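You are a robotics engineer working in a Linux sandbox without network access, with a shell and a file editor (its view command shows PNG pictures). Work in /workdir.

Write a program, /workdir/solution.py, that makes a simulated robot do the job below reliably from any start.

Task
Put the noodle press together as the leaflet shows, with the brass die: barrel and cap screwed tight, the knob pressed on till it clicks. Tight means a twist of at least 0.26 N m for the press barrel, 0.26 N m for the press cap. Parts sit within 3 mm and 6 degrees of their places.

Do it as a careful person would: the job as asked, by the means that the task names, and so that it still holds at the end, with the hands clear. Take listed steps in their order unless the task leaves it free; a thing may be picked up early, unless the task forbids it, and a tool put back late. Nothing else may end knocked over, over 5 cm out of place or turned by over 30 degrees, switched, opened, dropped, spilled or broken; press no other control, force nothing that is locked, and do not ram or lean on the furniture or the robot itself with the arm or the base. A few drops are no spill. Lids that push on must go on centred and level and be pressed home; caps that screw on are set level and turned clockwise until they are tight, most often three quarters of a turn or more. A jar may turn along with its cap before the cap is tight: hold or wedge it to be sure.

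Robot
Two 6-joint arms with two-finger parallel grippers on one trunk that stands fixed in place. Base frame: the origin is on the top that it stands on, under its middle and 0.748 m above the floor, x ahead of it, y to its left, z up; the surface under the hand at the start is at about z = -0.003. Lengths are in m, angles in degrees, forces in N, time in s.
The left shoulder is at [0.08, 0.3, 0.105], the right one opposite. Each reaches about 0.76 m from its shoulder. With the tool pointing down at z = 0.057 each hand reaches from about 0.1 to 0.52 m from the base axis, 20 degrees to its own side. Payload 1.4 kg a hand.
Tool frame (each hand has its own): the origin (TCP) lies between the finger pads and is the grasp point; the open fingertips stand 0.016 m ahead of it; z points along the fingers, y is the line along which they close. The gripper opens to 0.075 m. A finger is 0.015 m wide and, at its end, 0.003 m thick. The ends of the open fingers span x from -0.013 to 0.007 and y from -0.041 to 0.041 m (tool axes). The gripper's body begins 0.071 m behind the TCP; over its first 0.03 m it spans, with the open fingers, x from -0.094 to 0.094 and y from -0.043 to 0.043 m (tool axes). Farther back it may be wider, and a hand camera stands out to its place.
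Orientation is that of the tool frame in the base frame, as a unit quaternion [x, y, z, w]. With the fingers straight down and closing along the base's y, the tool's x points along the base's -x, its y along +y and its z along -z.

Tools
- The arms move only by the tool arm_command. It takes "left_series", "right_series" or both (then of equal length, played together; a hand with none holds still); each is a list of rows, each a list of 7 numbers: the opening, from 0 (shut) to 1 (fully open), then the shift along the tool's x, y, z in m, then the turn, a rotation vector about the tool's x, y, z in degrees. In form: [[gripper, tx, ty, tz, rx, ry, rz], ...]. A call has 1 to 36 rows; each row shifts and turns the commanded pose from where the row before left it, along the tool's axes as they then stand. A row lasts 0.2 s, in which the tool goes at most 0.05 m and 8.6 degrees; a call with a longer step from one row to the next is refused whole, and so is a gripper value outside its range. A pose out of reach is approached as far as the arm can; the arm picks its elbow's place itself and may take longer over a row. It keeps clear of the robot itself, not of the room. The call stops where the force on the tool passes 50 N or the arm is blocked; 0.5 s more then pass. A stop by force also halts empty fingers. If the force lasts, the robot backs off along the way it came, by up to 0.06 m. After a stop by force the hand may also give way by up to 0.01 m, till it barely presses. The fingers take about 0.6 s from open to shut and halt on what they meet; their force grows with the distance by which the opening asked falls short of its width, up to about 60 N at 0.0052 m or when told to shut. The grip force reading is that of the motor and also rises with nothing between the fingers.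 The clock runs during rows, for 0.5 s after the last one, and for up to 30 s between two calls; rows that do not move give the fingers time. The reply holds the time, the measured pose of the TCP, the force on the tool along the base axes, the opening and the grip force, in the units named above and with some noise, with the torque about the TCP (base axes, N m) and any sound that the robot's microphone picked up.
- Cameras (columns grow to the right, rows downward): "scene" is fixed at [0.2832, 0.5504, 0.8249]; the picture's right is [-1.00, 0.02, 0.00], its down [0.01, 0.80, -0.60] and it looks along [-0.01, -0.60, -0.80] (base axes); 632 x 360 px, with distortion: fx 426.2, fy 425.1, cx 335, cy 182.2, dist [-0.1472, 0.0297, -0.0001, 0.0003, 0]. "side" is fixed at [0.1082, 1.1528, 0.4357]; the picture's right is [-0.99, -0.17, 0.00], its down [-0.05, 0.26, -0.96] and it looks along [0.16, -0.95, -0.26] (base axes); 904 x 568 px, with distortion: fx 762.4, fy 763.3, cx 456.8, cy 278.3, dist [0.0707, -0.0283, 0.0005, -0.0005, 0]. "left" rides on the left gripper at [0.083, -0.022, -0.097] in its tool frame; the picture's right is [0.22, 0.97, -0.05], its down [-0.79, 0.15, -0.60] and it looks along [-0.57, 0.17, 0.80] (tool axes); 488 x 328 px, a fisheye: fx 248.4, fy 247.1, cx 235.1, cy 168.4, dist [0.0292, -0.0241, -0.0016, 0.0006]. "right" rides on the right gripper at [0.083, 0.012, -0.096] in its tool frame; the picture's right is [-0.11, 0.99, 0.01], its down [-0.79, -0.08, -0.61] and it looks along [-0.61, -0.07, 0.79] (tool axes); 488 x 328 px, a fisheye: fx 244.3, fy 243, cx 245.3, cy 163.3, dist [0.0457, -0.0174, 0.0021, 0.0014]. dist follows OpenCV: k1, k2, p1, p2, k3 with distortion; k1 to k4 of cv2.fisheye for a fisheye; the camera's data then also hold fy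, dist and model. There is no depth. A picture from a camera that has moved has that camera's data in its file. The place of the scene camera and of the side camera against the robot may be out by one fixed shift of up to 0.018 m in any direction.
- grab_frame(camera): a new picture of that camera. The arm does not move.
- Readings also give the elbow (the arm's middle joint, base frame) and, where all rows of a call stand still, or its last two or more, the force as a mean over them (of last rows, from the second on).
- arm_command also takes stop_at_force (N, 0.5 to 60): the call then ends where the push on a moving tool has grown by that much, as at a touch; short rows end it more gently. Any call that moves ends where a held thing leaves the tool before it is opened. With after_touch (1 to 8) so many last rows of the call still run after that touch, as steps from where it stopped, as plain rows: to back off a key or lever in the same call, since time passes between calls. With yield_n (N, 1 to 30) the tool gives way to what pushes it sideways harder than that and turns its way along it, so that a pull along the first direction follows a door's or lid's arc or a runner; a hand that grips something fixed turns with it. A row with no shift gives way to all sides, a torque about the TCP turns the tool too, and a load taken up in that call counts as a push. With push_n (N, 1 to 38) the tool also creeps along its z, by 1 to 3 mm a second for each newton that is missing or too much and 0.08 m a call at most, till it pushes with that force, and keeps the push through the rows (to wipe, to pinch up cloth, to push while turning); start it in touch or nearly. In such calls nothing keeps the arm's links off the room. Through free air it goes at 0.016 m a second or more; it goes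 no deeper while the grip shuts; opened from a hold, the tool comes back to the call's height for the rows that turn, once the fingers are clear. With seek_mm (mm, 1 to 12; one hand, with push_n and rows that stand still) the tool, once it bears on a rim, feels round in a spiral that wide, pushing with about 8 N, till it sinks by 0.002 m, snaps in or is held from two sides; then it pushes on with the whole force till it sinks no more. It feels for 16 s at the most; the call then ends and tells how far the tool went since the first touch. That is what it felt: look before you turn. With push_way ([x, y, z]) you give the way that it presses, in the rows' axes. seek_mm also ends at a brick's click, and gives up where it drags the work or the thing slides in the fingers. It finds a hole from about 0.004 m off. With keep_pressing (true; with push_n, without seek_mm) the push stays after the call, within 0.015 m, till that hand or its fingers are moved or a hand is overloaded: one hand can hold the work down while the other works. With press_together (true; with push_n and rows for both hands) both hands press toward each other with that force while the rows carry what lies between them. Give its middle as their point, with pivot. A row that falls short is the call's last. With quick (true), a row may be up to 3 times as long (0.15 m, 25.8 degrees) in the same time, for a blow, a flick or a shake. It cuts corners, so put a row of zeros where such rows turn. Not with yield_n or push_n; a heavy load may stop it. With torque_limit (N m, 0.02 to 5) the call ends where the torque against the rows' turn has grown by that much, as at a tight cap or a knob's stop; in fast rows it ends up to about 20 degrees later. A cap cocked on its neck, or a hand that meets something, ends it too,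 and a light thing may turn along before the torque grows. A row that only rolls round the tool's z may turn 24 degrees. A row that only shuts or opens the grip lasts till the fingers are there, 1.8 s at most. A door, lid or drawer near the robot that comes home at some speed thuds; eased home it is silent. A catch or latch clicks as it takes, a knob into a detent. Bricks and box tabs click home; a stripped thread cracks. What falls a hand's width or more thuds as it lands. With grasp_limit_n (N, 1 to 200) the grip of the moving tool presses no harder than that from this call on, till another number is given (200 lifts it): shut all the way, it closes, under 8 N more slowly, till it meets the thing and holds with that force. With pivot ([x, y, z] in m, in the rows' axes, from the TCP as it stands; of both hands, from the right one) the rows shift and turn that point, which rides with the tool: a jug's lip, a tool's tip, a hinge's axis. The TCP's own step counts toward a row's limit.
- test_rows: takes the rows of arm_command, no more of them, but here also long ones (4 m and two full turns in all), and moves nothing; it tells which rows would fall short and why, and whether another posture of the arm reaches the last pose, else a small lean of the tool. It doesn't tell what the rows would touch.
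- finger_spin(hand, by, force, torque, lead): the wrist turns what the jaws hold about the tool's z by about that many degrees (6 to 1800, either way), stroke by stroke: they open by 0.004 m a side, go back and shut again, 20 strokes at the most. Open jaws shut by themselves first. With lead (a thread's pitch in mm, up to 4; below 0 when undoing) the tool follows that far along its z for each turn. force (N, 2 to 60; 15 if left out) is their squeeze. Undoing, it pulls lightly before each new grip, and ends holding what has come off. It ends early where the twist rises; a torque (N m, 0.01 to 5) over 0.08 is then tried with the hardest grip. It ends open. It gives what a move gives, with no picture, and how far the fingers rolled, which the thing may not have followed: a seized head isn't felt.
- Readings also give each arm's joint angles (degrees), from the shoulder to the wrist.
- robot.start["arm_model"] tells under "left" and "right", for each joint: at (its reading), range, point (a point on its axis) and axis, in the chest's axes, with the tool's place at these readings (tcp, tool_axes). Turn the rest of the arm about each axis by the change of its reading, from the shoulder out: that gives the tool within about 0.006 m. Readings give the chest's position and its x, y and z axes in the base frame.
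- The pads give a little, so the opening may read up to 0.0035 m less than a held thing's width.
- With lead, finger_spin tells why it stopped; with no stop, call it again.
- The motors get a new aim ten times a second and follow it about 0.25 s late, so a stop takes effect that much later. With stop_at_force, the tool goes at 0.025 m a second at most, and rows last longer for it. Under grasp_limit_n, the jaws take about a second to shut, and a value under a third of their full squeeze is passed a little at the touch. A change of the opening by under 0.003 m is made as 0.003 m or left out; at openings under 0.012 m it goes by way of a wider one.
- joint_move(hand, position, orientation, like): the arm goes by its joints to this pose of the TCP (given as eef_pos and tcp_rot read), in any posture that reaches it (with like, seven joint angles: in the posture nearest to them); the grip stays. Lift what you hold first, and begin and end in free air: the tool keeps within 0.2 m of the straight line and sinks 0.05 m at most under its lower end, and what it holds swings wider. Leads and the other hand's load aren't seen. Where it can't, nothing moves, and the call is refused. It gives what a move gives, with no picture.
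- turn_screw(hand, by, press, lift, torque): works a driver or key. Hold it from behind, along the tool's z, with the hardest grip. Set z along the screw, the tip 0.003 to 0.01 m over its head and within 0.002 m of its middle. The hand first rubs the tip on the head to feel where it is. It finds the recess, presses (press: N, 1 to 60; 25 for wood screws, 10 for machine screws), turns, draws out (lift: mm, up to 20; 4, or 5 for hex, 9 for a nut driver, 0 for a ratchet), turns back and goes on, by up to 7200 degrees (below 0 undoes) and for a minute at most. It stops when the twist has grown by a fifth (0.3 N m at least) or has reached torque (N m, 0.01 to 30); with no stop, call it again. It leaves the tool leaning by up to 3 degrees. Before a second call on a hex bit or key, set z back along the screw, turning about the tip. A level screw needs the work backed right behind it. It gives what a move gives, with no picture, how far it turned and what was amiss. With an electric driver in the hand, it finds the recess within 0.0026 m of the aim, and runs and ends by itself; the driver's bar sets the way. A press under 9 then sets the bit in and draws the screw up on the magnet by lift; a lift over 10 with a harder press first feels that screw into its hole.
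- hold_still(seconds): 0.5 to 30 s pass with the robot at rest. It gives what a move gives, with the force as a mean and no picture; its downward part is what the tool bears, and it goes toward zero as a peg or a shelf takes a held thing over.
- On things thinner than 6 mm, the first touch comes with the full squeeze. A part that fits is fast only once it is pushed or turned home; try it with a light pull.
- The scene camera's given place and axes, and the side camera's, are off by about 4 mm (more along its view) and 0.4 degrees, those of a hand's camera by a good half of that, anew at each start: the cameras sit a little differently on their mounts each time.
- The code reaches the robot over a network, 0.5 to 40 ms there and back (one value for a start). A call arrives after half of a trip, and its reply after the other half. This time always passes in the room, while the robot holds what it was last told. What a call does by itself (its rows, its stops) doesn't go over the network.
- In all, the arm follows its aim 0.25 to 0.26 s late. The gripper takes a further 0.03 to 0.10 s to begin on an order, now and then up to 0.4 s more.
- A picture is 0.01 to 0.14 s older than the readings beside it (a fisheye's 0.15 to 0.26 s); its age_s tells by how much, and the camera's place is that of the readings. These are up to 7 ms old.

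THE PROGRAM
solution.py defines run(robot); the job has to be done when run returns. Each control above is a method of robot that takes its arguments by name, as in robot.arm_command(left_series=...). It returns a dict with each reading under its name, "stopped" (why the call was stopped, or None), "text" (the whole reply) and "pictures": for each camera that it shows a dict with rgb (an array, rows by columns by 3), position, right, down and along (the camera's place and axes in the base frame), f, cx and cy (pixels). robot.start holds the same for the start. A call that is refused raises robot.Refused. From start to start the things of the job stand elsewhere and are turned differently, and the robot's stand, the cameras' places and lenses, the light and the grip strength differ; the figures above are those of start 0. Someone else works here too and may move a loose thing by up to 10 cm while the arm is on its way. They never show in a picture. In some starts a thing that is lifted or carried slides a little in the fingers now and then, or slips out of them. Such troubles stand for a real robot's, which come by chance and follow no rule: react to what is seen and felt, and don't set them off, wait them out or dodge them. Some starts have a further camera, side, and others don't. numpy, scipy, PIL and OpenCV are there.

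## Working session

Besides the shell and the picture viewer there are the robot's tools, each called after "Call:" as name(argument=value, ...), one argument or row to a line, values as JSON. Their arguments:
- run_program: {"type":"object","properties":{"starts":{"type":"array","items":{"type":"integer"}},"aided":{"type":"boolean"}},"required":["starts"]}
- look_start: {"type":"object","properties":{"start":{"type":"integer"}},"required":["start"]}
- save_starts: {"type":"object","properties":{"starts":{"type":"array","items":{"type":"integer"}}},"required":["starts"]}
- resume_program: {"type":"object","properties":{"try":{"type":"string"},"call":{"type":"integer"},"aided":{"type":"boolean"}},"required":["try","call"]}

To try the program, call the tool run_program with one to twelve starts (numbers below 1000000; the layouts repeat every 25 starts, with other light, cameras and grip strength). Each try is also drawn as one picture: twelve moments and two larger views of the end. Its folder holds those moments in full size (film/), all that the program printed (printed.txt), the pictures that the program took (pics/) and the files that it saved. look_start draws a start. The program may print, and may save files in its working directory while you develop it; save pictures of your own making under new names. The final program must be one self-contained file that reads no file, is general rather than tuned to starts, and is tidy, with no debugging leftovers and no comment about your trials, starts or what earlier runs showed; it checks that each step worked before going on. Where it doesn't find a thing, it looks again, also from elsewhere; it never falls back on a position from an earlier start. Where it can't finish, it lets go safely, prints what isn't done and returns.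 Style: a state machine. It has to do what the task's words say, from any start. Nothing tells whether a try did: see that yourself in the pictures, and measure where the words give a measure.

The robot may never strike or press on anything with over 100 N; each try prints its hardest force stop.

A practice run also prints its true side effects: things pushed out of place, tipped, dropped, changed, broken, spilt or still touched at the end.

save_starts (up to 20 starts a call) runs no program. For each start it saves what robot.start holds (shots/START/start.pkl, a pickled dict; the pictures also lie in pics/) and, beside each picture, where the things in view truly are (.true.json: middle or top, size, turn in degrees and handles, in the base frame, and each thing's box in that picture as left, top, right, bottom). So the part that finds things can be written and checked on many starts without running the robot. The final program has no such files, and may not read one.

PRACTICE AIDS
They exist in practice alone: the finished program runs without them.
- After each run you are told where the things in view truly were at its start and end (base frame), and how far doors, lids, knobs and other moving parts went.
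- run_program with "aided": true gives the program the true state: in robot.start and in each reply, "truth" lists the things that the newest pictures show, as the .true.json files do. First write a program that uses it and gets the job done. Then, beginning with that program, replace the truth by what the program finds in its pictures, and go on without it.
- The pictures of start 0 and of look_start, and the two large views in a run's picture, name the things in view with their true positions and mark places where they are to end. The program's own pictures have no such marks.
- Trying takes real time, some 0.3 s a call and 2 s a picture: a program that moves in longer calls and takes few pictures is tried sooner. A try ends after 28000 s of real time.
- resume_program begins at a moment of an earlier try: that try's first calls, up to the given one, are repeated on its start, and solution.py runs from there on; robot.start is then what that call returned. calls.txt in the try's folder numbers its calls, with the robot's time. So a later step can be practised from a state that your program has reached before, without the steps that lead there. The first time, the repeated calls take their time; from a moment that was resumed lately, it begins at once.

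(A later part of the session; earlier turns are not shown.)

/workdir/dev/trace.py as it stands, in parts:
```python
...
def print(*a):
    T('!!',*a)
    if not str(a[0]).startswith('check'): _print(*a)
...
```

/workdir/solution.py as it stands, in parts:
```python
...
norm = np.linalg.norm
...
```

Call:
run_program(
  starts=[723,724,725,726,727,728,729,730,731,732],
)

```text
start 723: the program ran to its end; ended at 978 s after 820 calls; force stops 0; side effects: none; picture: runs/041_start723/film.png
truly, at the start (base frame, m): press stand middle [0.44, 0.25, 0.043], turned 130.0 degrees; brass die middle [0.357, 0.495, 0.003], turned 67.0 degrees; press piston middle [0.398, 0.002, 0.063], turned -84.0 degrees; press barrel middle [0.503, 0.477, 0.045], turned 77.0 degrees; press cap middle [0.324, 0.039, 0.009], turned 133.0 degrees; wooden knob middle [0.19, 0.021, 0.018], turned -36.0 degrees; star die middle [0.385, 0.593, 0.003], turned 166.0 degrees; blue tray middle [0.323, -0.074, 0.001], turned -96.0 degrees; blue tray middle [0.444, 0.538, 0.001], turned -104.0 degrees
truly, at the end (base frame, m): press stand middle [0.44, 0.251, 0.043], turned 129.0 degrees; brass die middle [0.439, 0.251, 0.09], turned 26.0 degrees; press piston middle [0.439, 0.251, 0.158], turned -53.0 degrees; press barrel middle [0.44, 0.251, 0.127], turned 174.0 degrees; press cap middle [0.44, 0.251, 0.173], turned -20.0 degrees; wooden knob middle [0.439, 0.251, 0.227], turned 52.0 degrees; star die middle [0.385, 0.593, 0.003], turned 166.0 degrees; blue tray middle [0.444, 0.538, 0.001], turned -104.0 degrees
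The press is together.

start 724: the program ran to its end; ended at 1285 s after 1069 calls; force stops 0; side effects: none; picture: runs/041_start724/film.png
truly, at the start (base frame, m): press stand middle [0.382, 0.099, 0.039], turned -123.0 degrees; brass die middle [0.286, 0.34, -0.001], turned 26.0 degrees; press piston middle [0.406, -0.158, 0.059], turned -173.0 degrees; press barrel middle [0.384, 0.386, 0.041], turned -73.0 degrees; press cap middle [0.319, -0.196, 0.005], turned 38.0 degrees; wooden knob middle [0.224, -0.3, 0.014], turned 5.0 degrees; blue tray middle [0.329, -0.229, -0.003], turned -83.0 degrees; blue tray middle [0.328, 0.435, -0.003], turned -76.0 degrees; star die middle [0.25, 0.458, -0.001], turned -166.0 degrees; noodle press leaflet middle [0.615, 0.079, 0.124], turned -91.0 degrees
truly, at the end (base frame, m): press stand middle [0.381, 0.099, 0.039], turned -123.0 degrees; brass die middle [0.382, 0.099, 0.086], turned -36.0 degrees; press piston middle [0.381, 0.099, 0.154], turned -142.0 degrees; press barrel middle [0.381, 0.099, 0.123], turned -113.0 degrees; press cap middle [0.381, 0.099, 0.169], turned 147.0 degrees; wooden knob middle [0.381, 0.099, 0.223], turned 67.0 degrees; star die middle [0.25, 0.458, -0.001], turned -166.0 degrees; blue tray middle [0.328, 0.435, -0.003], turned -76.0 degrees; blue tray middle [0.329, -0.229, -0.003], turned -83.0 degrees
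CHECK: the die sits askew
CENTRE: stopped in row 1 (left hand): the held thing left the tool; the commanded pose is now the measured one
The press is together.

start 725: the program ran to its end; ended at 1173 s after 924 calls; force stops 0; side effects: none; picture: runs/041_start725/film.png
truly, at the start (base frame, m): press stand middle [0.387, 0.027, 0.044], turned -3.0 degrees; brass die middle [0.268, 0.261, 0.005], turned -5.0 degrees; press piston middle [0.384, -0.203, 0.064], turned 63.0 degrees; press barrel middle [0.404, 0.291, 0.046], turned -70.0 degrees; press cap middle [0.218, -0.188, 0.011], turned 75.0 degrees; wooden knob middle [0.287, -0.322, 0.02], turned 139.0 degrees; blue tray middle [0.361, 0.317, 0.003], turned -95.0 degrees; blue tray middle [0.327, -0.284, 0.003], turned -92.0 degrees; star die middle [0.294, 0.363, 0.005], turned 175.0 degrees; noodle press leaflet middle [0.64, 0.081, 0.13], turned -96.0 degrees
truly, at the end (base frame, m): press stand middle [0.387, 0.027, 0.044], turned -3.0 degrees; brass die middle [0.387, 0.027, 0.091], turned -65.0 degrees; press piston middle [0.386, 0.028, 0.157], turned 92.0 degrees; press barrel middle [0.387, 0.027, 0.127], turned 169.0 degrees; press cap middle [0.387, 0.027, 0.172], turned 59.0 degrees; wooden knob middle [0.386, 0.028, 0.225], turned -138.0 degrees; star die middle [0.294, 0.363, 0.005], turned 175.0 degrees; blue tray middle [0.327, -0.284, 0.003], turned -92.0 degrees; blue tray middle [0.361, 0.317, 0.003], turned -95.0 degrees
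The press is together.

start 726: the program ran to its end; ended at 1092 s after 922 calls; force stops 0; side effects: none; picture: runs/041_start726/film.png
truly, at the start (base frame, m): press stand middle [0.278, 0.363, 0.044], turned -136.0 degrees; brass die middle [0.102, 0.607, 0.003], turned -102.0 degrees; press piston middle [0.34, 0.071, 0.065], turned -12.0 degrees; press barrel middle [0.23, 0.653, 0.046], turned -175.0 degrees; press cap middle [0.265, 0.075, 0.009], turned 155.0 degrees; wooden knob middle [0.182, 0.109, 0.018], turned -172.0 degrees; noodle press leaflet middle [0.511, 0.393, 0.127], turned -81.0 degrees; blue tray middle [0.267, 0.041, 0.001], turned -90.0 degrees
truly, at the end (base frame, m): press stand middle [0.28, 0.362, 0.044], turned -140.0 degrees; brass die middle [0.28, 0.362, 0.093], turned -172.0 degrees; press piston middle [0.28, 0.362, 0.163], turned 38.0 degrees; press barrel middle [0.28, 0.362, 0.131], turned 51.0 degrees; press cap middle [0.28, 0.362, 0.179], turned 131.0 degrees; wooden knob middle [0.28, 0.362, 0.234], turned -130.0 degrees; blue tray middle [0.171, 0.678, 0.001], turned -84.0 degrees; star die middle [0.097, 0.711, 0.003], turned -174.0 degrees; noodle press leaflet middle [0.511, 0.393, 0.127], turned -81.0 degrees
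The press is together.

start 727: the program ran to its end; ended at 1065 s after 883 calls; force stops 0; side effects: none; picture: runs/041_start727/film.png
truly, at the start (base frame, m): press stand middle [0.354, -0.299, 0.046], turned 145.0 degrees; brass die middle [0.211, 0.011, 0.007], turned -149.0 degrees; press piston middle [0.326, -0.514, 0.066], turned -89.0 degrees; press barrel middle [0.336, 0.014, 0.048], turned 92.0 degrees; press cap middle [0.194, -0.445, 0.013], turned 54.0 degrees; wooden knob middle [0.209, -0.624, 0.021], turned 153.0 degrees; blue tray middle [0.254, -0.543, 0.005], turned -98.0 degrees; star die middle [0.247, 0.126, 0.007], turned 165.0 degrees; blue tray middle [0.305, 0.069, 0.005], turned -105.0 degrees; noodle press leaflet middle [0.561, -0.333, 0.132], turned -99.0 degrees
truly, at the end (base frame, m): press stand middle [0.348, -0.295, 0.046], turned 137.0 degrees; brass die middle [0.348, -0.295, 0.092], turned 137.0 degrees; press piston middle [0.348, -0.295, 0.159], turned -54.0 degrees; press barrel middle [0.348, -0.295, 0.128], turned 95.0 degrees; press cap middle [0.348, -0.295, 0.174], turned 180.0 degrees; wooden knob middle [0.348, -0.295, 0.226], turned -141.0 degrees; blue tray middle [0.254, -0.543, 0.005], turned -98.0 degrees; star die middle [0.247, 0.126, 0.007], turned 165.0 degrees; noodle press leaflet middle [0.561, -0.333, 0.132], turned -99.0 degrees
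The press is together.

start 728: the program ran to its end; ended at 1131 s after 923 calls; force stops 0; side effects: none; picture: runs/041_start728/film.png
truly, at the start (base frame, m): press stand middle [0.364, 0.054, 0.048], turned -44.0 degrees; brass die middle [0.253, 0.327, 0.006], turned 132.0 degrees; press piston middle [0.371, -0.205, 0.069], turned 10.0 degrees; press barrel middle [0.387, 0.372, 0.05], turned -115.0 degrees; press cap middle [0.208, -0.157, 0.013], turned 145.0 degrees; wooden knob middle [0.232, -0.274, 0.022], turned -125.0 degrees; blue tray middle [0.307, -0.249, 0.004], turned -89.0 degrees; blue tray middle [0.34, 0.405, 0.004], turned -101.0 degrees; star die middle [0.279, 0.458, 0.006], turned 169.0 degrees; noodle press leaflet middle [0.638, 0.023, 0.131], turned -92.0 degrees
truly, at the end (base frame, m): press stand middle [0.366, 0.058, 0.048], turned -49.0 degrees; brass die middle [0.365, 0.058, 0.097], turned 38.0 degrees; press piston middle [0.365, 0.059, 0.167], turned 36.0 degrees; press barrel middle [0.366, 0.058, 0.135], turned -78.0 degrees; press cap middle [0.366, 0.058, 0.184], turned -93.0 degrees; wooden knob middle [0.365, 0.059, 0.239], turned -77.0 degrees; star die middle [0.279, 0.458, 0.006], turned 169.0 degrees; blue tray middle [0.34, 0.405, 0.004], turned -101.0 degrees; blue tray middle [0.307, -0.249, 0.004], turned -89.0 degrees
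TAKE: the die is not where it was
The press is together.

start 729: the program ran to its end; ended at 1429 s after 1129 calls; force stops 0; side effects: none; picture: runs/041_start729/film.png
truly, at the start (base frame, m): press stand middle [0.394, 0.096, 0.041], turned 3.0 degrees; brass die middle [0.223, 0.334, 0.001], turned -108.0 degrees; press piston middle [0.433, -0.076, 0.061], turned -137.0 degrees; press barrel middle [0.328, 0.389, 0.043], turned 3.0 degrees; press cap middle [0.302, -0.085, 0.007], turned 107.0 degrees; wooden knob middle [0.346, -0.252, 0.016], turned -94.0 degrees; blue tray middle [0.389, -0.161, -0.001], turned -80.0 degrees; blue tray middle [0.277, 0.436, -0.001], turned -82.0 degrees; noodle press leaflet middle [0.605, 0.176, 0.125], turned -80.0 degrees; star die middle [0.202, 0.465, 0.001], turned -172.0 degrees
truly, at the end (base frame, m): press stand middle [0.394, 0.096, 0.041], turned 3.0 degrees; brass die middle [0.394, 0.095, 0.089], turned 90.0 degrees; press piston middle [0.395, 0.095, 0.157], turned -165.0 degrees; press barrel middle [0.394, 0.096, 0.126], turned -25.0 degrees; press cap middle [0.394, 0.096, 0.172], turned 143.0 degrees; wooden knob middle [0.395, 0.095, 0.226], turned -81.0 degrees; star die middle [0.202, 0.465, 0.001], turned -172.0 degrees; blue tray middle [0.277, 0.436, -0.001], turned -82.0 degrees; blue tray middle [0.389, -0.161, -0.001], turned -80.0 degrees
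TAKE: the die is not where it was
TAKE: left hand out of reach, approached as far as the arm can: row 18 (row 18: the arm would meet the robot's body; short by 0.01 m and 5.0 degrees)
CARRY: the piston has slipped out of the fingers
TAKE: the piston has slipped out of the fingers
The press is together.

start 730: the program ran to its end; ended at 1227 s after 1022 calls; force stops 0; side effects: none; picture: runs/041_start730/film.png
truly, at the start (base frame, m): press stand middle [0.411, 0.09, 0.044], turned 85.0 degrees; brass die middle [0.25, 0.311, 0.005], turned -169.0 degrees; press piston middle [0.36, -0.181, 0.064], turned -137.0 degrees; press barrel middle [0.367, 0.359, 0.046], turned 6.0 degrees; press cap middle [0.202, -0.157, 0.011], turned 67.0 degrees; wooden knob middle [0.303, -0.297, 0.02], turned 46.0 degrees; blue tray middle [0.313, -0.225, 0.003], turned -93.0 degrees; blue tray middle [0.324, 0.38, 0.003], turned -91.0 degrees; star die middle [0.255, 0.422, 0.005], turned 179.0 degrees; noodle press leaflet middle [0.637, 0.05, 0.13], turned -94.0 degrees
truly, at the end (base frame, m): press stand middle [0.41, 0.091, 0.044], turned 85.0 degrees; brass die middle [0.41, 0.091, 0.09], turned 126.0 degrees; press piston middle [0.41, 0.091, 0.156], turned -107.0 degrees; press barrel middle [0.41, 0.091, 0.126], turned -61.0 degrees; press cap middle [0.41, 0.091, 0.172], turned 144.0 degrees; wooden knob middle [0.41, 0.091, 0.224], turned 111.0 degrees; star die middle [0.255, 0.422, 0.005], turned 179.0 degrees; blue tray middle [0.324, 0.38, 0.003], turned -91.0 degrees; blue tray middle [0.313, -0.225, 0.003], turned -93.0 degrees
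The press is together.

start 731: the program ran to its end; ended at 1051 s after 887 calls; force stops 0; side effects: none; picture: runs/041_start731/film.png
truly, at the start (base frame, m): press stand middle [0.299, 0.289, 0.043], turned -167.0 degrees; brass die middle [0.152, 0.498, 0.005], turned -75.0 degrees; press piston middle [0.338, 0.071, 0.063], turned -161.0 degrees; press barrel middle [0.261, 0.568, 0.046], turned -35.0 degrees; press cap middle [0.181, 0.106, 0.011], turned -89.0 degrees; wooden knob middle [0.25, 0.082, 0.019], turned 154.0 degrees; noodle press leaflet middle [0.525, 0.338, 0.13], turned -84.0 degrees; blue tray middle [0.26, 0.005, 0.003], turned -85.0 degrees; blue tray middle [0.219, 0.588, 0.003], turned -91.0 degrees; star die middle [0.149, 0.629, 0.005], turned 179.0 degrees
truly, at the end (base frame, m): press stand middle [0.298, 0.289, 0.043], turned -168.0 degrees; brass die middle [0.297, 0.289, 0.089], turned -113.0 degrees; press piston middle [0.299, 0.289, 0.155], turned -126.0 degrees; press barrel middle [0.298, 0.289, 0.125], turned -147.0 degrees; press cap middle [0.298, 0.289, 0.17], turned -71.0 degrees; wooden knob middle [0.299, 0.289, 0.222], turned -158.0 degrees; blue tray middle [0.219, 0.588, 0.003], turned -91.0 degrees; star die middle [0.149, 0.629, 0.005], turned 179.0 degrees; noodle press leaflet middle [0.525, 0.338, 0.13], turned -84.0 degrees
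The press is together.

start 732: the program ran to its end; ended at 1117 s after 943 calls; force stops 0; side effects: none; picture: runs/041_start732/film.png
truly, at the start (base frame, m): press stand middle [0.333, 0.165, 0.044], turned -87.0 degrees; brass die middle [0.267, 0.37, 0.003], turned -95.0 degrees; press piston middle [0.402, -0.181, 0.065], turned 72.0 degrees; press barrel middle [0.366, 0.421, 0.046], turned 151.0 degrees; press cap middle [0.325, -0.133, 0.009], turned 105.0 degrees; wooden knob middle [0.239, -0.213, 0.018], turned 47.0 degrees; blue tray middle [0.325, -0.211, 0.001], turned -95.0 degrees; blue tray middle [0.3, 0.443, 0.001], turned -84.0 degrees; noodle press leaflet middle [0.607, 0.116, 0.128], turned -89.0 degrees; star die middle [0.227, 0.476, 0.003], turned -174.0 degrees
truly, at the end (base frame, m): press stand middle [0.332, 0.167, 0.044], turned -88.0 degrees; brass die middle [0.331, 0.167, 0.093], turned -81.0 degrees; press piston middle [0.332, 0.167, 0.163], turned 106.0 degrees; press barrel middle [0.332, 0.167, 0.131], turned 46.0 degrees; press cap middle [0.332, 0.167, 0.179], turned 79.0 degrees; wooden knob middle [0.332, 0.167, 0.234], turned 90.0 degrees; star die middle [0.227, 0.476, 0.003], turned -174.0 degrees; blue tray middle [0.3, 0.443, 0.001], turned -84.0 degrees; blue tray middle [0.325, -0.211, 0.001], turned -95.0 degrees
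The press is together.
```

```bash
cd /workdir && md5sum solution.py && cat > /tmp/meas.py <<'E'
import numpy as np,glob,cv2
def meas(run,E):
    ref=np.array([47.4,115.5,84.3,130.6,184.2]); ims=[]
    for s,p in E.items():
        d=np.array(p[1:])-p[0]; k=d[:,2]@ref/(ref@ref)
        print(s,'size %.3f'%k,'off axis %.1f'%np.linalg.norm(d[:,:2],axis=1).max(),'height off %.1f'%abs(d[:,2]-k*ref).max())
        f=sorted(glob.glob(f'/workdir/runs/{run}_start{s}/pics/*.png'),key=lambda f:int(f.split('/')[-1].split('_')[0]))
        f=[x for x in f if 'left' in x or 'right' in x][-1]
        im=cv2.imread(f)[::-1,::-1][128:,130:370].copy(); cv2.putText(im,str(s),(5,192),0,.5,(0,255,255)); ims.append(im)
    cv2.imwrite('/tmp/m.png',np.vstack([np.hstack(ims[i:i+5]) for i in (0,5)]))
E
cd /tmp && python3 -c "
from meas import meas
meas('041',{723:[(440,251,43),(439,251,90),(439,251,158),(440,251,127),(440,251,173),(439,251,227)],
724:[(381,99,39),(382,99,86),(381,99,154),(381,99,123),(381,99,169),(381,99,223)],
725:[(387,27,44),(387,27,91),(386,28,157),(387,27,127),(387,27,172),(386,28,225)],
726:[(280,362,44),(280,362,93),(280,362,163),(280,362,131),(280,362,179),(280,362,234)],
727:[(348,-295,46),(348,-295,92),(348,-295,159),(348,-295,128),(348,-295,174),(348,-295,226)],
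728:[(366,58,48),(365,58,97),(365,59,167),(366,58,135),(366,58,184),(365,59,239)],
729:[(394,96,41),(394,95,89),(395,95,157),(394,96,126),(394,96,172),(395,95,226)],
730:[(410,91,44),(410,91,90),(410,91,156),(410,91,126),(410,91,172),(410,91,224)],
731:[(298,289,43),(297,289,89),(299,289,155),(298,289,125),(298,289,170),(299,289,222)],
732:[(332,167,44),(331,167,93),(332,167,163),(332,167,131),(332,167,179),(332,167,234)]})"
```

```text
a662167acc46f4530c30c98e53088bbb  solution.py
723 size 0.997 off axis 1.0 height off 0.3
724 size 0.997 off axis 1.0 height off 0.3
725 size 0.982 off axis 1.4 height off 0.5
726 size 1.032 off axis 0.0 height off 0.2
727 size 0.977 off axis 0.0 height off 0.4
728 size 1.036 off axis 1.4 height off 0.7
729 size 1.005 off axis 1.4 height off 0.4
730 size 0.976 off axis 0.0 height off 0.7
731 size 0.972 off axis 1.0 height off 0.2
732 size 1.032 off axis 1.0 height off 0.2
```

View /tmp/m.png

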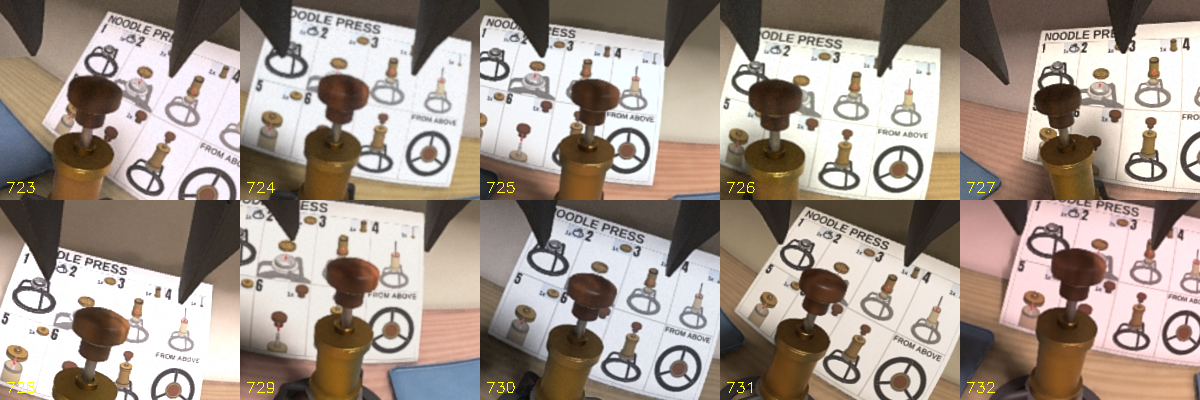

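Call:
run_program(
  starts=[733,734,735,736,737,738,739,740,741,742],
)

```text
start 733: the program ran to its end; ended at 1419 s after 1081 calls; force stops 0; side effects: none; picture: runs/042_start733/film.png
truly, at the start (base frame, m): press stand middle [0.354, 0.289, 0.041], turned -90.0 degrees; brass die middle [0.329, 0.529, 0.0], turned -123.0 degrees; press piston middle [0.33, -0.037, 0.061], turned -85.0 degrees; press barrel middle [0.427, 0.561, 0.043], turned -44.0 degrees; press cap middle [0.125, -0.096, 0.007], turned -135.0 degrees; wooden knob middle [0.241, 0.025, 0.015], turned 162.0 degrees; star die middle [0.337, 0.659, 0.0], turned 164.0 degrees; blue tray middle [0.393, 0.601, -0.002], turned -106.0 degrees; blue tray middle [0.251, -0.046, -0.002], turned -109.0 degrees
truly, at the end (base frame, m): press stand middle [0.354, 0.289, 0.041], turned -90.0 degrees; brass die middle [0.355, 0.289, 0.089], turned -155.0 degrees; press piston middle [0.354, 0.29, 0.157], turned 57.0 degrees; press barrel middle [0.354, 0.289, 0.126], turned -102.0 degrees; press cap middle [0.354, 0.289, 0.173], turned -65.0 degrees; wooden knob middle [0.354, 0.29, 0.228], turned -146.0 degrees; star die middle [0.337, 0.659, 0.0], turned 164.0 degrees; blue tray middle [0.393, 0.601, -0.002], turned -106.0 degrees
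CARRY: the piston has slipped out of the fingers
TAKE: the fingers meet something beside the piston
The press is together.

start 734: the program ran to its end; ended at 1080 s after 907 calls; force stops 0; side effects: none; picture: runs/042_start734/film.png
truly, at the start (base frame, m): press stand middle [0.434, 0.226, 0.047], turned -30.0 degrees; brass die middle [0.387, 0.48, 0.005], turned -19.0 degrees; press piston middle [0.401, 0.061, 0.067], turned 101.0 degrees; press barrel middle [0.484, 0.499, 0.049], turned -103.0 degrees; press cap middle [0.274, 0.059, 0.012], turned 19.0 degrees; wooden knob middle [0.337, -0.055, 0.02], turned -137.0 degrees; star die middle [0.379, 0.593, 0.005], turned 166.0 degrees; blue tray middle [0.438, 0.537, 0.003], turned -104.0 degrees; blue tray middle [0.323, -0.018, 0.003], turned -96.0 degrees
truly, at the end (base frame, m): press stand middle [0.434, 0.226, 0.047], turned -30.0 degrees; brass die middle [0.434, 0.226, 0.095], turned -42.0 degrees; press piston middle [0.434, 0.226, 0.165], turned 124.0 degrees; press barrel middle [0.434, 0.226, 0.133], turned 98.0 degrees; press cap middle [0.434, 0.226, 0.181], turned -57.0 degrees; wooden knob middle [0.434, 0.226, 0.236], turned -95.0 degrees; star die middle [0.379, 0.593, 0.005], turned 166.0 degrees; blue tray middle [0.438, 0.537, 0.003], turned -104.0 degrees
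The press is together.

start 735: the program ran to its end; ended at 1005 s after 843 calls; force stops 0; side effects: none; picture: runs/042_start735/film.png
truly, at the start (base frame, m): press stand middle [0.425, 0.195, 0.043], turned -14.0 degrees; brass die middle [0.356, 0.474, 0.003], turned -2.0 degrees; press piston middle [0.361, -0.061, 0.063], turned -135.0 degrees; press barrel middle [0.497, 0.469, 0.045], turned 146.0 degrees; press cap middle [0.222, -0.046, 0.009], turned 107.0 degrees; wooden knob middle [0.218, 0.043, 0.018], turned 130.0 degrees; star die middle [0.384, 0.572, 0.003], turned 164.0 degrees; blue tray middle [0.44, 0.514, 0.001], turned -106.0 degrees; blue tray middle [0.296, -0.1, 0.001], turned -109.0 degrees
truly, at the end (base frame, m): press stand middle [0.427, 0.192, 0.043], turned -16.0 degrees; brass die middle [0.427, 0.193, 0.09], turned -51.0 degrees; press piston middle [0.426, 0.192, 0.158], turned -101.0 degrees; press barrel middle [0.427, 0.192, 0.127], turned 136.0 degrees; press cap middle [0.427, 0.192, 0.173], turned 175.0 degrees; wooden knob middle [0.426, 0.192, 0.227], turned 173.0 degrees; star die middle [0.384, 0.572, 0.003], turned 164.0 degrees; blue tray middle [0.44, 0.514, 0.001], turned -106.0 degrees; blue tray middle [0.296, -0.1, 0.001], turned -109.0 degrees
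The press is together.

start 736: the program ran to its end; ended at 1067 s after 901 calls; force stops 0; side effects: none; picture: runs/042_start736/film.png
truly, at the start (base frame, m): press stand middle [0.344, 0.086, 0.041], turned 159.0 degrees; brass die middle [0.245, 0.308, 0.0], turned -123.0 degrees; press piston middle [0.402, -0.126, 0.061], turned -40.0 degrees; press barrel middle [0.364, 0.31, 0.043], turned 21.0 degrees; press cap middle [0.299, -0.182, 0.006], turned 150.0 degrees; wooden knob middle [0.301, -0.284, 0.015], turned 25.0 degrees; blue tray middle [0.311, 0.365, -0.002], turned -85.0 degrees; blue tray middle [0.332, -0.198, -0.002], turned -88.0 degrees; star die middle [0.238, 0.399, 0.0], turned -175.0 degrees; noodle press leaflet middle [0.602, 0.091, 0.124], turned -90.0 degrees
truly, at the end (base frame, m): press stand middle [0.343, 0.086, 0.041], turned 159.0 degrees; brass die middle [0.343, 0.086, 0.088], turned 153.0 degrees; press piston middle [0.343, 0.086, 0.157], turned -14.0 degrees; press barrel middle [0.343, 0.086, 0.126], turned 120.0 degrees; press cap middle [0.343, 0.086, 0.173], turned -48.0 degrees; wooden knob middle [0.343, 0.086, 0.228], turned 103.0 degrees; star die middle [0.238, 0.399, 0.0], turned -175.0 degrees; blue tray middle [0.311, 0.365, -0.002], turned -85.0 degrees; blue tray middle [0.332, -0.198, -0.002], turned -88.0 degrees
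The press is together.

start 737: the program ran to its end; ended at 1231 s after 1004 calls; force stops 0; side effects: none; picture: runs/042_start737/film.png
truly, at the start (base frame, m): press stand middle [0.458, 0.22, 0.042], turned 78.0 degrees; brass die middle [0.388, 0.551, 0.002], turned -94.0 degrees; press piston middle [0.409, -0.029, 0.062], turned 103.0 degrees; press barrel middle [0.514, 0.543, 0.044], turned 136.0 degrees; press cap middle [0.334, 0.055, 0.008], turned -13.0 degrees; wooden knob middle [0.239, -0.029, 0.017], turned -74.0 degrees; star die middle [0.403, 0.633, 0.002], turned 167.0 degrees; blue tray middle [0.331, -0.053, 0.0], turned -102.0 degrees; blue tray middle [0.462, 0.578, 0.0], turned -103.0 degrees
truly, at the end (base frame, m): press stand middle [0.458, 0.221, 0.042], turned 75.0 degrees; brass die middle [0.458, 0.221, 0.09], turned -139.0 degrees; press piston middle [0.457, 0.221, 0.158], turned 132.0 degrees; press barrel middle [0.458, 0.221, 0.127], turned -128.0 degrees; press cap middle [0.458, 0.221, 0.173], turned -150.0 degrees; wooden knob middle [0.457, 0.221, 0.227], turned -25.0 degrees; star die middle [0.403, 0.633, 0.002], turned 167.0 degrees; blue tray middle [0.462, 0.578, 0.0], turned -103.0 degrees
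TAKE: the die is not where it was
The press is together.

start 738: the program ran to its end; ended at 1103 s after 908 calls; force stops 0; side effects: none; picture: runs/042_start738/film.png
truly, at the start (base frame, m): press stand middle [0.359, 0.097, 0.047], turned 109.0 degrees; brass die middle [0.212, 0.323, 0.007], turned 33.0 degrees; press piston middle [0.387, -0.175, 0.067], turned 94.0 degrees; press barrel middle [0.362, 0.345, 0.049], turned -81.0 degrees; press cap middle [0.338, -0.107, 0.013], turned 118.0 degrees; wooden knob middle [0.222, -0.182, 0.022], turned -87.0 degrees; blue tray middle [0.322, -0.217, 0.005], turned -93.0 degrees; blue tray middle [0.289, 0.386, 0.005], turned -93.0 degrees; star die middle [0.221, 0.429, 0.007], turned 177.0 degrees; noodle press leaflet middle [0.606, 0.099, 0.131], turned -87.0 degrees
truly, at the end (base frame, m): press stand middle [0.36, 0.095, 0.047], turned 109.0 degrees; brass die middle [0.36, 0.095, 0.095], turned 47.0 degrees; press piston middle [0.361, 0.095, 0.163], turned 133.0 degrees; press barrel middle [0.36, 0.095, 0.132], turned -101.0 degrees; press cap middle [0.36, 0.095, 0.179], turned 150.0 degrees; wooden knob middle [0.361, 0.095, 0.233], turned -50.0 degrees; star die middle [0.221, 0.429, 0.007], turned 177.0 degrees; blue tray middle [0.289, 0.386, 0.005], turned -93.0 degrees; blue tray middle [0.322, -0.217, 0.005], turned -93.0 degrees
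TAKE: the piston has slid in the fingers
The press is together.

start 739: the program ran to its end; ended at 1083 s after 883 calls; force stops 0; side effects: none; picture: runs/042_start739/film.png
truly, at the start (base frame, m): press stand middle [0.39, 0.01, 0.045], turned 97.0 degrees; brass die middle [0.248, 0.254, 0.004], turned 69.0 degrees; press piston middle [0.382, -0.245, 0.065], turned 92.0 degrees; press barrel middle [0.374, 0.272, 0.047], turned -177.0 degrees; press cap middle [0.277, -0.197, 0.01], turned 83.0 degrees; wooden knob middle [0.183, -0.277, 0.019], turned -88.0 degrees; blue tray middle [0.316, 0.333, 0.002], turned -99.0 degrees; blue tray middle [0.309, -0.294, 0.002], turned -91.0 degrees; star die middle [0.254, 0.384, 0.004], turned 171.0 degrees; noodle press leaflet middle [0.6, 0.012, 0.129], turned -91.0 degrees
truly, at the end (base frame, m): press stand middle [0.388, 0.01, 0.045], turned 97.0 degrees; brass die middle [0.388, 0.01, 0.093], turned 10.0 degrees; press piston middle [0.387, 0.01, 0.162], turned 123.0 degrees; press barrel middle [0.388, 0.01, 0.131], turned -42.0 degrees; press cap middle [0.388, 0.01, 0.178], turned -73.0 degrees; wooden knob middle [0.387, 0.01, 0.233], turned -52.0 degrees; star die middle [0.254, 0.385, 0.004], turned 170.0 degrees; blue tray middle [0.316, 0.334, 0.002], turned -100.0 degrees; blue tray middle [0.306, -0.293, 0.002], turned -91.0 degrees
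The press is together.

start 740: the program ran to its end; ended at 1176 s after 956 calls; force stops 0; side effects: none; picture: runs/042_start740/film.png
truly, at the start (base frame, m): press stand middle [0.304, 0.377, 0.037], turned -81.0 degrees; brass die middle [0.117, 0.608, -0.002], turned -108.0 degrees; press piston middle [0.342, 0.15, 0.057], turned -42.0 degrees; press barrel middle [0.253, 0.663, 0.039], turned -7.0 degrees; press cap middle [0.177, -0.008, 0.005], turned -7.0 degrees; wooden knob middle [0.182, 0.095, 0.013], turned 128.0 degrees; noodle press leaflet middle [0.554, 0.435, 0.123], turned -80.0 degrees; blue tray middle [0.292, 0.049, -0.003], turned -62.0 degrees
truly, at the end (base frame, m): press stand middle [0.302, 0.379, 0.037], turned -83.0 degrees; brass die middle [0.303, 0.379, 0.083], turned -137.0 degrees; press piston middle [0.303, 0.379, 0.149], turned 4.0 degrees; press barrel middle [0.302, 0.379, 0.119], turned -108.0 degrees; press cap middle [0.302, 0.379, 0.164], turned 91.0 degrees; wooden knob middle [0.303, 0.379, 0.216], turned -122.0 degrees; blue tray middle [0.196, 0.686, -0.003], turned -85.0 degrees; star die middle [0.123, 0.721, -0.002], turned -175.0 degrees; noodle press leaflet middle [0.554, 0.435, 0.123], turned -80.0 degrees
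TAKE: the die is not where it was
CHECK: the die sits askew
The press is together.

start 741: the program ran to its end; ended at 1189 s after 956 calls; force stops 0; side effects: none; picture: runs/042_start741/film.png
truly, at the start (base frame, m): press stand middle [0.401, 0.049, 0.049], turned -106.0 degrees; brass die middle [0.311, 0.341, 0.008], turned 103.0 degrees; press piston middle [0.383, -0.176, 0.07], turned -106.0 degrees; press barrel middle [0.435, 0.311, 0.051], turned 74.0 degrees; press cap middle [0.251, -0.149, 0.014], turned -38.0 degrees; wooden knob middle [0.201, -0.296, 0.023], turned -37.0 degrees; blue tray middle [0.389, 0.383, 0.006], turned -98.0 degrees; blue tray middle [0.316, -0.255, 0.006], turned -92.0 degrees; star die middle [0.325, 0.432, 0.008], turned 172.0 degrees; noodle press leaflet middle [0.64, 0.013, 0.132], turned -95.0 degrees
truly, at the end (base frame, m): press stand middle [0.402, 0.043, 0.049], turned -106.0 degrees; brass die middle [0.402, 0.043, 0.098], turned 42.0 degrees; press piston middle [0.402, 0.043, 0.168], turned -85.0 degrees; press barrel middle [0.402, 0.043, 0.136], turned -38.0 degrees; press cap middle [0.402, 0.043, 0.185], turned -58.0 degrees; wooden knob middle [0.402, 0.043, 0.24], turned 21.0 degrees; star die middle [0.325, 0.432, 0.008], turned 172.0 degrees; blue tray middle [0.389, 0.383, 0.006], turned -98.0 degrees; blue tray middle [0.316, -0.255, 0.006], turned -92.0 degrees
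The press is together.

start 742: the program ran to its end; ended at 1145 s after 962 calls; force stops 0; side effects: none; picture: runs/042_start742/film.png
truly, at the start (base frame, m): press stand middle [0.371, 0.082, 0.041], turned -87.0 degrees; brass die middle [0.302, 0.339, -0.001], turned 127.0 degrees; press piston middle [0.39, -0.17, 0.061], turned 21.0 degrees; press barrel middle [0.399, 0.356, 0.043], turned 126.0 degrees; press cap middle [0.243, -0.3, 0.005], turned 78.0 degrees; wooden knob middle [0.204, -0.15, 0.014], turned 178.0 degrees; blue tray middle [0.335, -0.228, -0.003], turned -92.0 degrees; blue tray middle [0.357, 0.41, -0.003], turned -100.0 degrees; star die middle [0.295, 0.462, -0.001], turned 170.0 degrees; noodle press leaflet middle [0.626, 0.079, 0.124], turned -92.0 degrees
truly, at the end (base frame, m): press stand middle [0.371, 0.081, 0.041], turned -87.0 degrees; brass die middle [0.371, 0.081, 0.09], turned 68.0 degrees; press piston middle [0.371, 0.08, 0.16], turned 49.0 degrees; press barrel middle [0.371, 0.081, 0.128], turned -5.0 degrees; press cap middle [0.371, 0.081, 0.177], turned -17.0 degrees; wooden knob middle [0.371, 0.08, 0.233], turned -146.0 degrees; star die middle [0.295, 0.462, -0.001], turned 170.0 degrees; blue tray middle [0.357, 0.41, -0.003], turned -100.0 degrees; blue tray middle [0.335, -0.228, -0.003], turned -92.0 degrees
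The press is together.
```

```bash
cd /workdir; md5sum solution.py; wc -l solution.py; ls -d runs/042*; ls runs/042_start733 runs/042_start733/pics | tail -30; grep -nE "open\(|truth|pickle|imwrite|np\.save|np\.load" solution.py | head
```

```text
a662167acc46f4530c30c98e53088bbb  solution.py
1974 solution.py
runs/042_start733
runs/042_start734
runs/042_start735
runs/042_start736
runs/042_start737
runs/042_start738
runs/042_start739
runs/042_start740
runs/042_start741
runs/042_start742
749_left.json
749_left.png
751_left.json
751_left.png
753_left.json
753_left.png
760_left.json
760_left.png
803_left.json
803_left.png
805_left.json
805_left.png
807_left.json
807_left.png
829_left.json
829_left.png
852_left.json
852_left.png
875_left.json
875_left.png
898_left.json
898_left.png
920_left.json
920_left.png
943_left.json
943_left.png
965_left.json
965_left.png
988_left.json
988_left.png
```

```bash
cd /workdir; for d in runs/042_start*; do echo "== $d"; tail -n 4 $d/printed.txt; done; cat /tmp/meas.py
```

```text
== runs/042_start733
CARRY: the piston has slipped out of the fingers
TAKE: the fingers meet something beside the piston
The press is together.
== runs/042_start734
The press is together.
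== runs/042_start735
The press is together.
== runs/042_start736
The press is together.
== runs/042_start737
TAKE: the die is not where it was
The press is together.
== runs/042_start738
TAKE: the piston has slid in the fingers
The press is together.
== runs/042_start739
The press is together.
== runs/042_start740
TAKE: the die is not where it was
CHECK: the die sits askew
The press is together.
== runs/042_start741
The press is together.
== runs/042_start742
The press is together.
import numpy as np,glob,cv2
def meas(run,E):
    ref=np.array([47.4,115.5,84.3,130.6,184.2]); ims=[]
    for s,p in E.items():
        d=np.array(p[1:])-p[0]; k=d[:,2]@ref/(ref@ref)
        print(s,'size %.3f'%k,'off axis %.1f'%np.linalg.norm(d[:,:2],axis=1).max(),'height off %.1f'%abs(d[:,2]-k*ref).max())
        f=sorted(glob.glob(f'/workdir/runs/{run}_start{s}/pics/*.png'),key=lambda f:int(f.split('/')[-1].split('_')[0]))
        f=[x for x in f if 'left' in x or 'right' in x][-1]
        im=cv2.imread(f)[::-1,::-1][128:,130:370].copy(); cv2.putText(im,str(s),(5,192),0,.5,(0,255,255)); ims.append(im)
    cv2.imwrite('/tmp/m.png',np.vstack([np.hstack(ims[i:i+5]) for i in (0,5)]))
```

```bash
cd /workdir; ls runs/042_start733 runs/042_start733/film; python3 - <<'E'
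import numpy as np,glob,cv2
ims=[]
for s in range(733,743):
    f=sorted(glob.glob(f'/workdir/runs/042_start{s}/pics/*.png'),key=lambda f:int(f.split('/')[-1].split('_')[0]))
    f=[x for x in f if 'left' in x or 'right' in x][-1]
    im=cv2.imread(f)[::-1,::-1][100:,110:390].copy(); cv2.putText(im,str(s),(5,220),0,.5,(0,255,255)); ims.append(im)
cv2.imwrite('/tmp/m.png',np.vstack([np.hstack(ims[i:i+5]) for i in (0,5)]))
E
```

```text
runs/042_start733:
calls.txt
film
film.png
pics
printed.txt
solution.py

runs/042_start733/film:
00_0s.png
01_34s.png
02_108s.png
03_149s.png
04_212s.png
05_329s.png
06_459s.png
07_715s.png
08_866s.png
09_1011s.png
10_1244s.png
11_1419s.png
```

View /tmp/m.png

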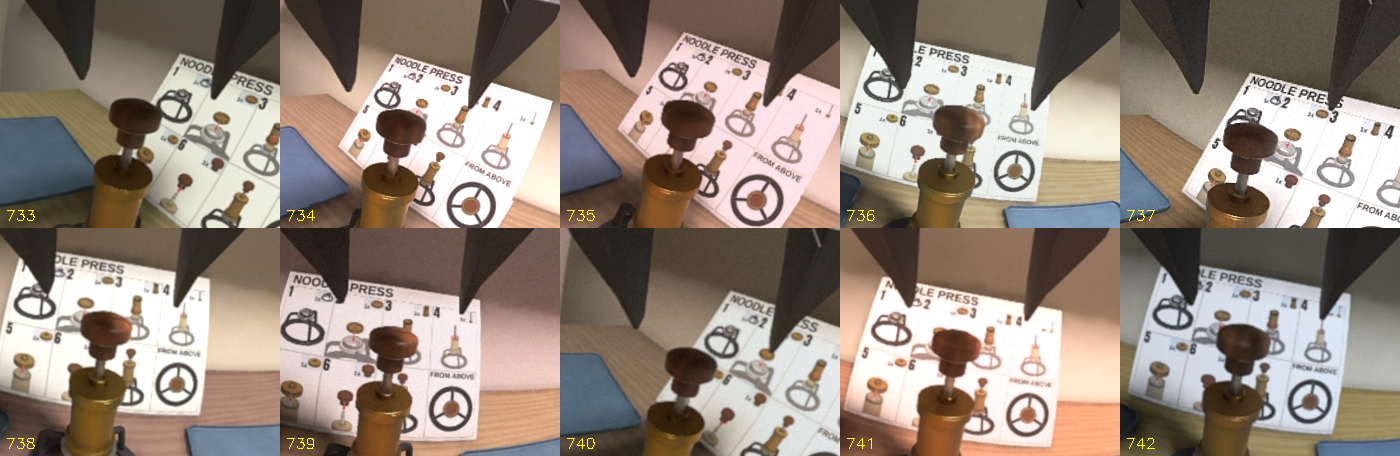

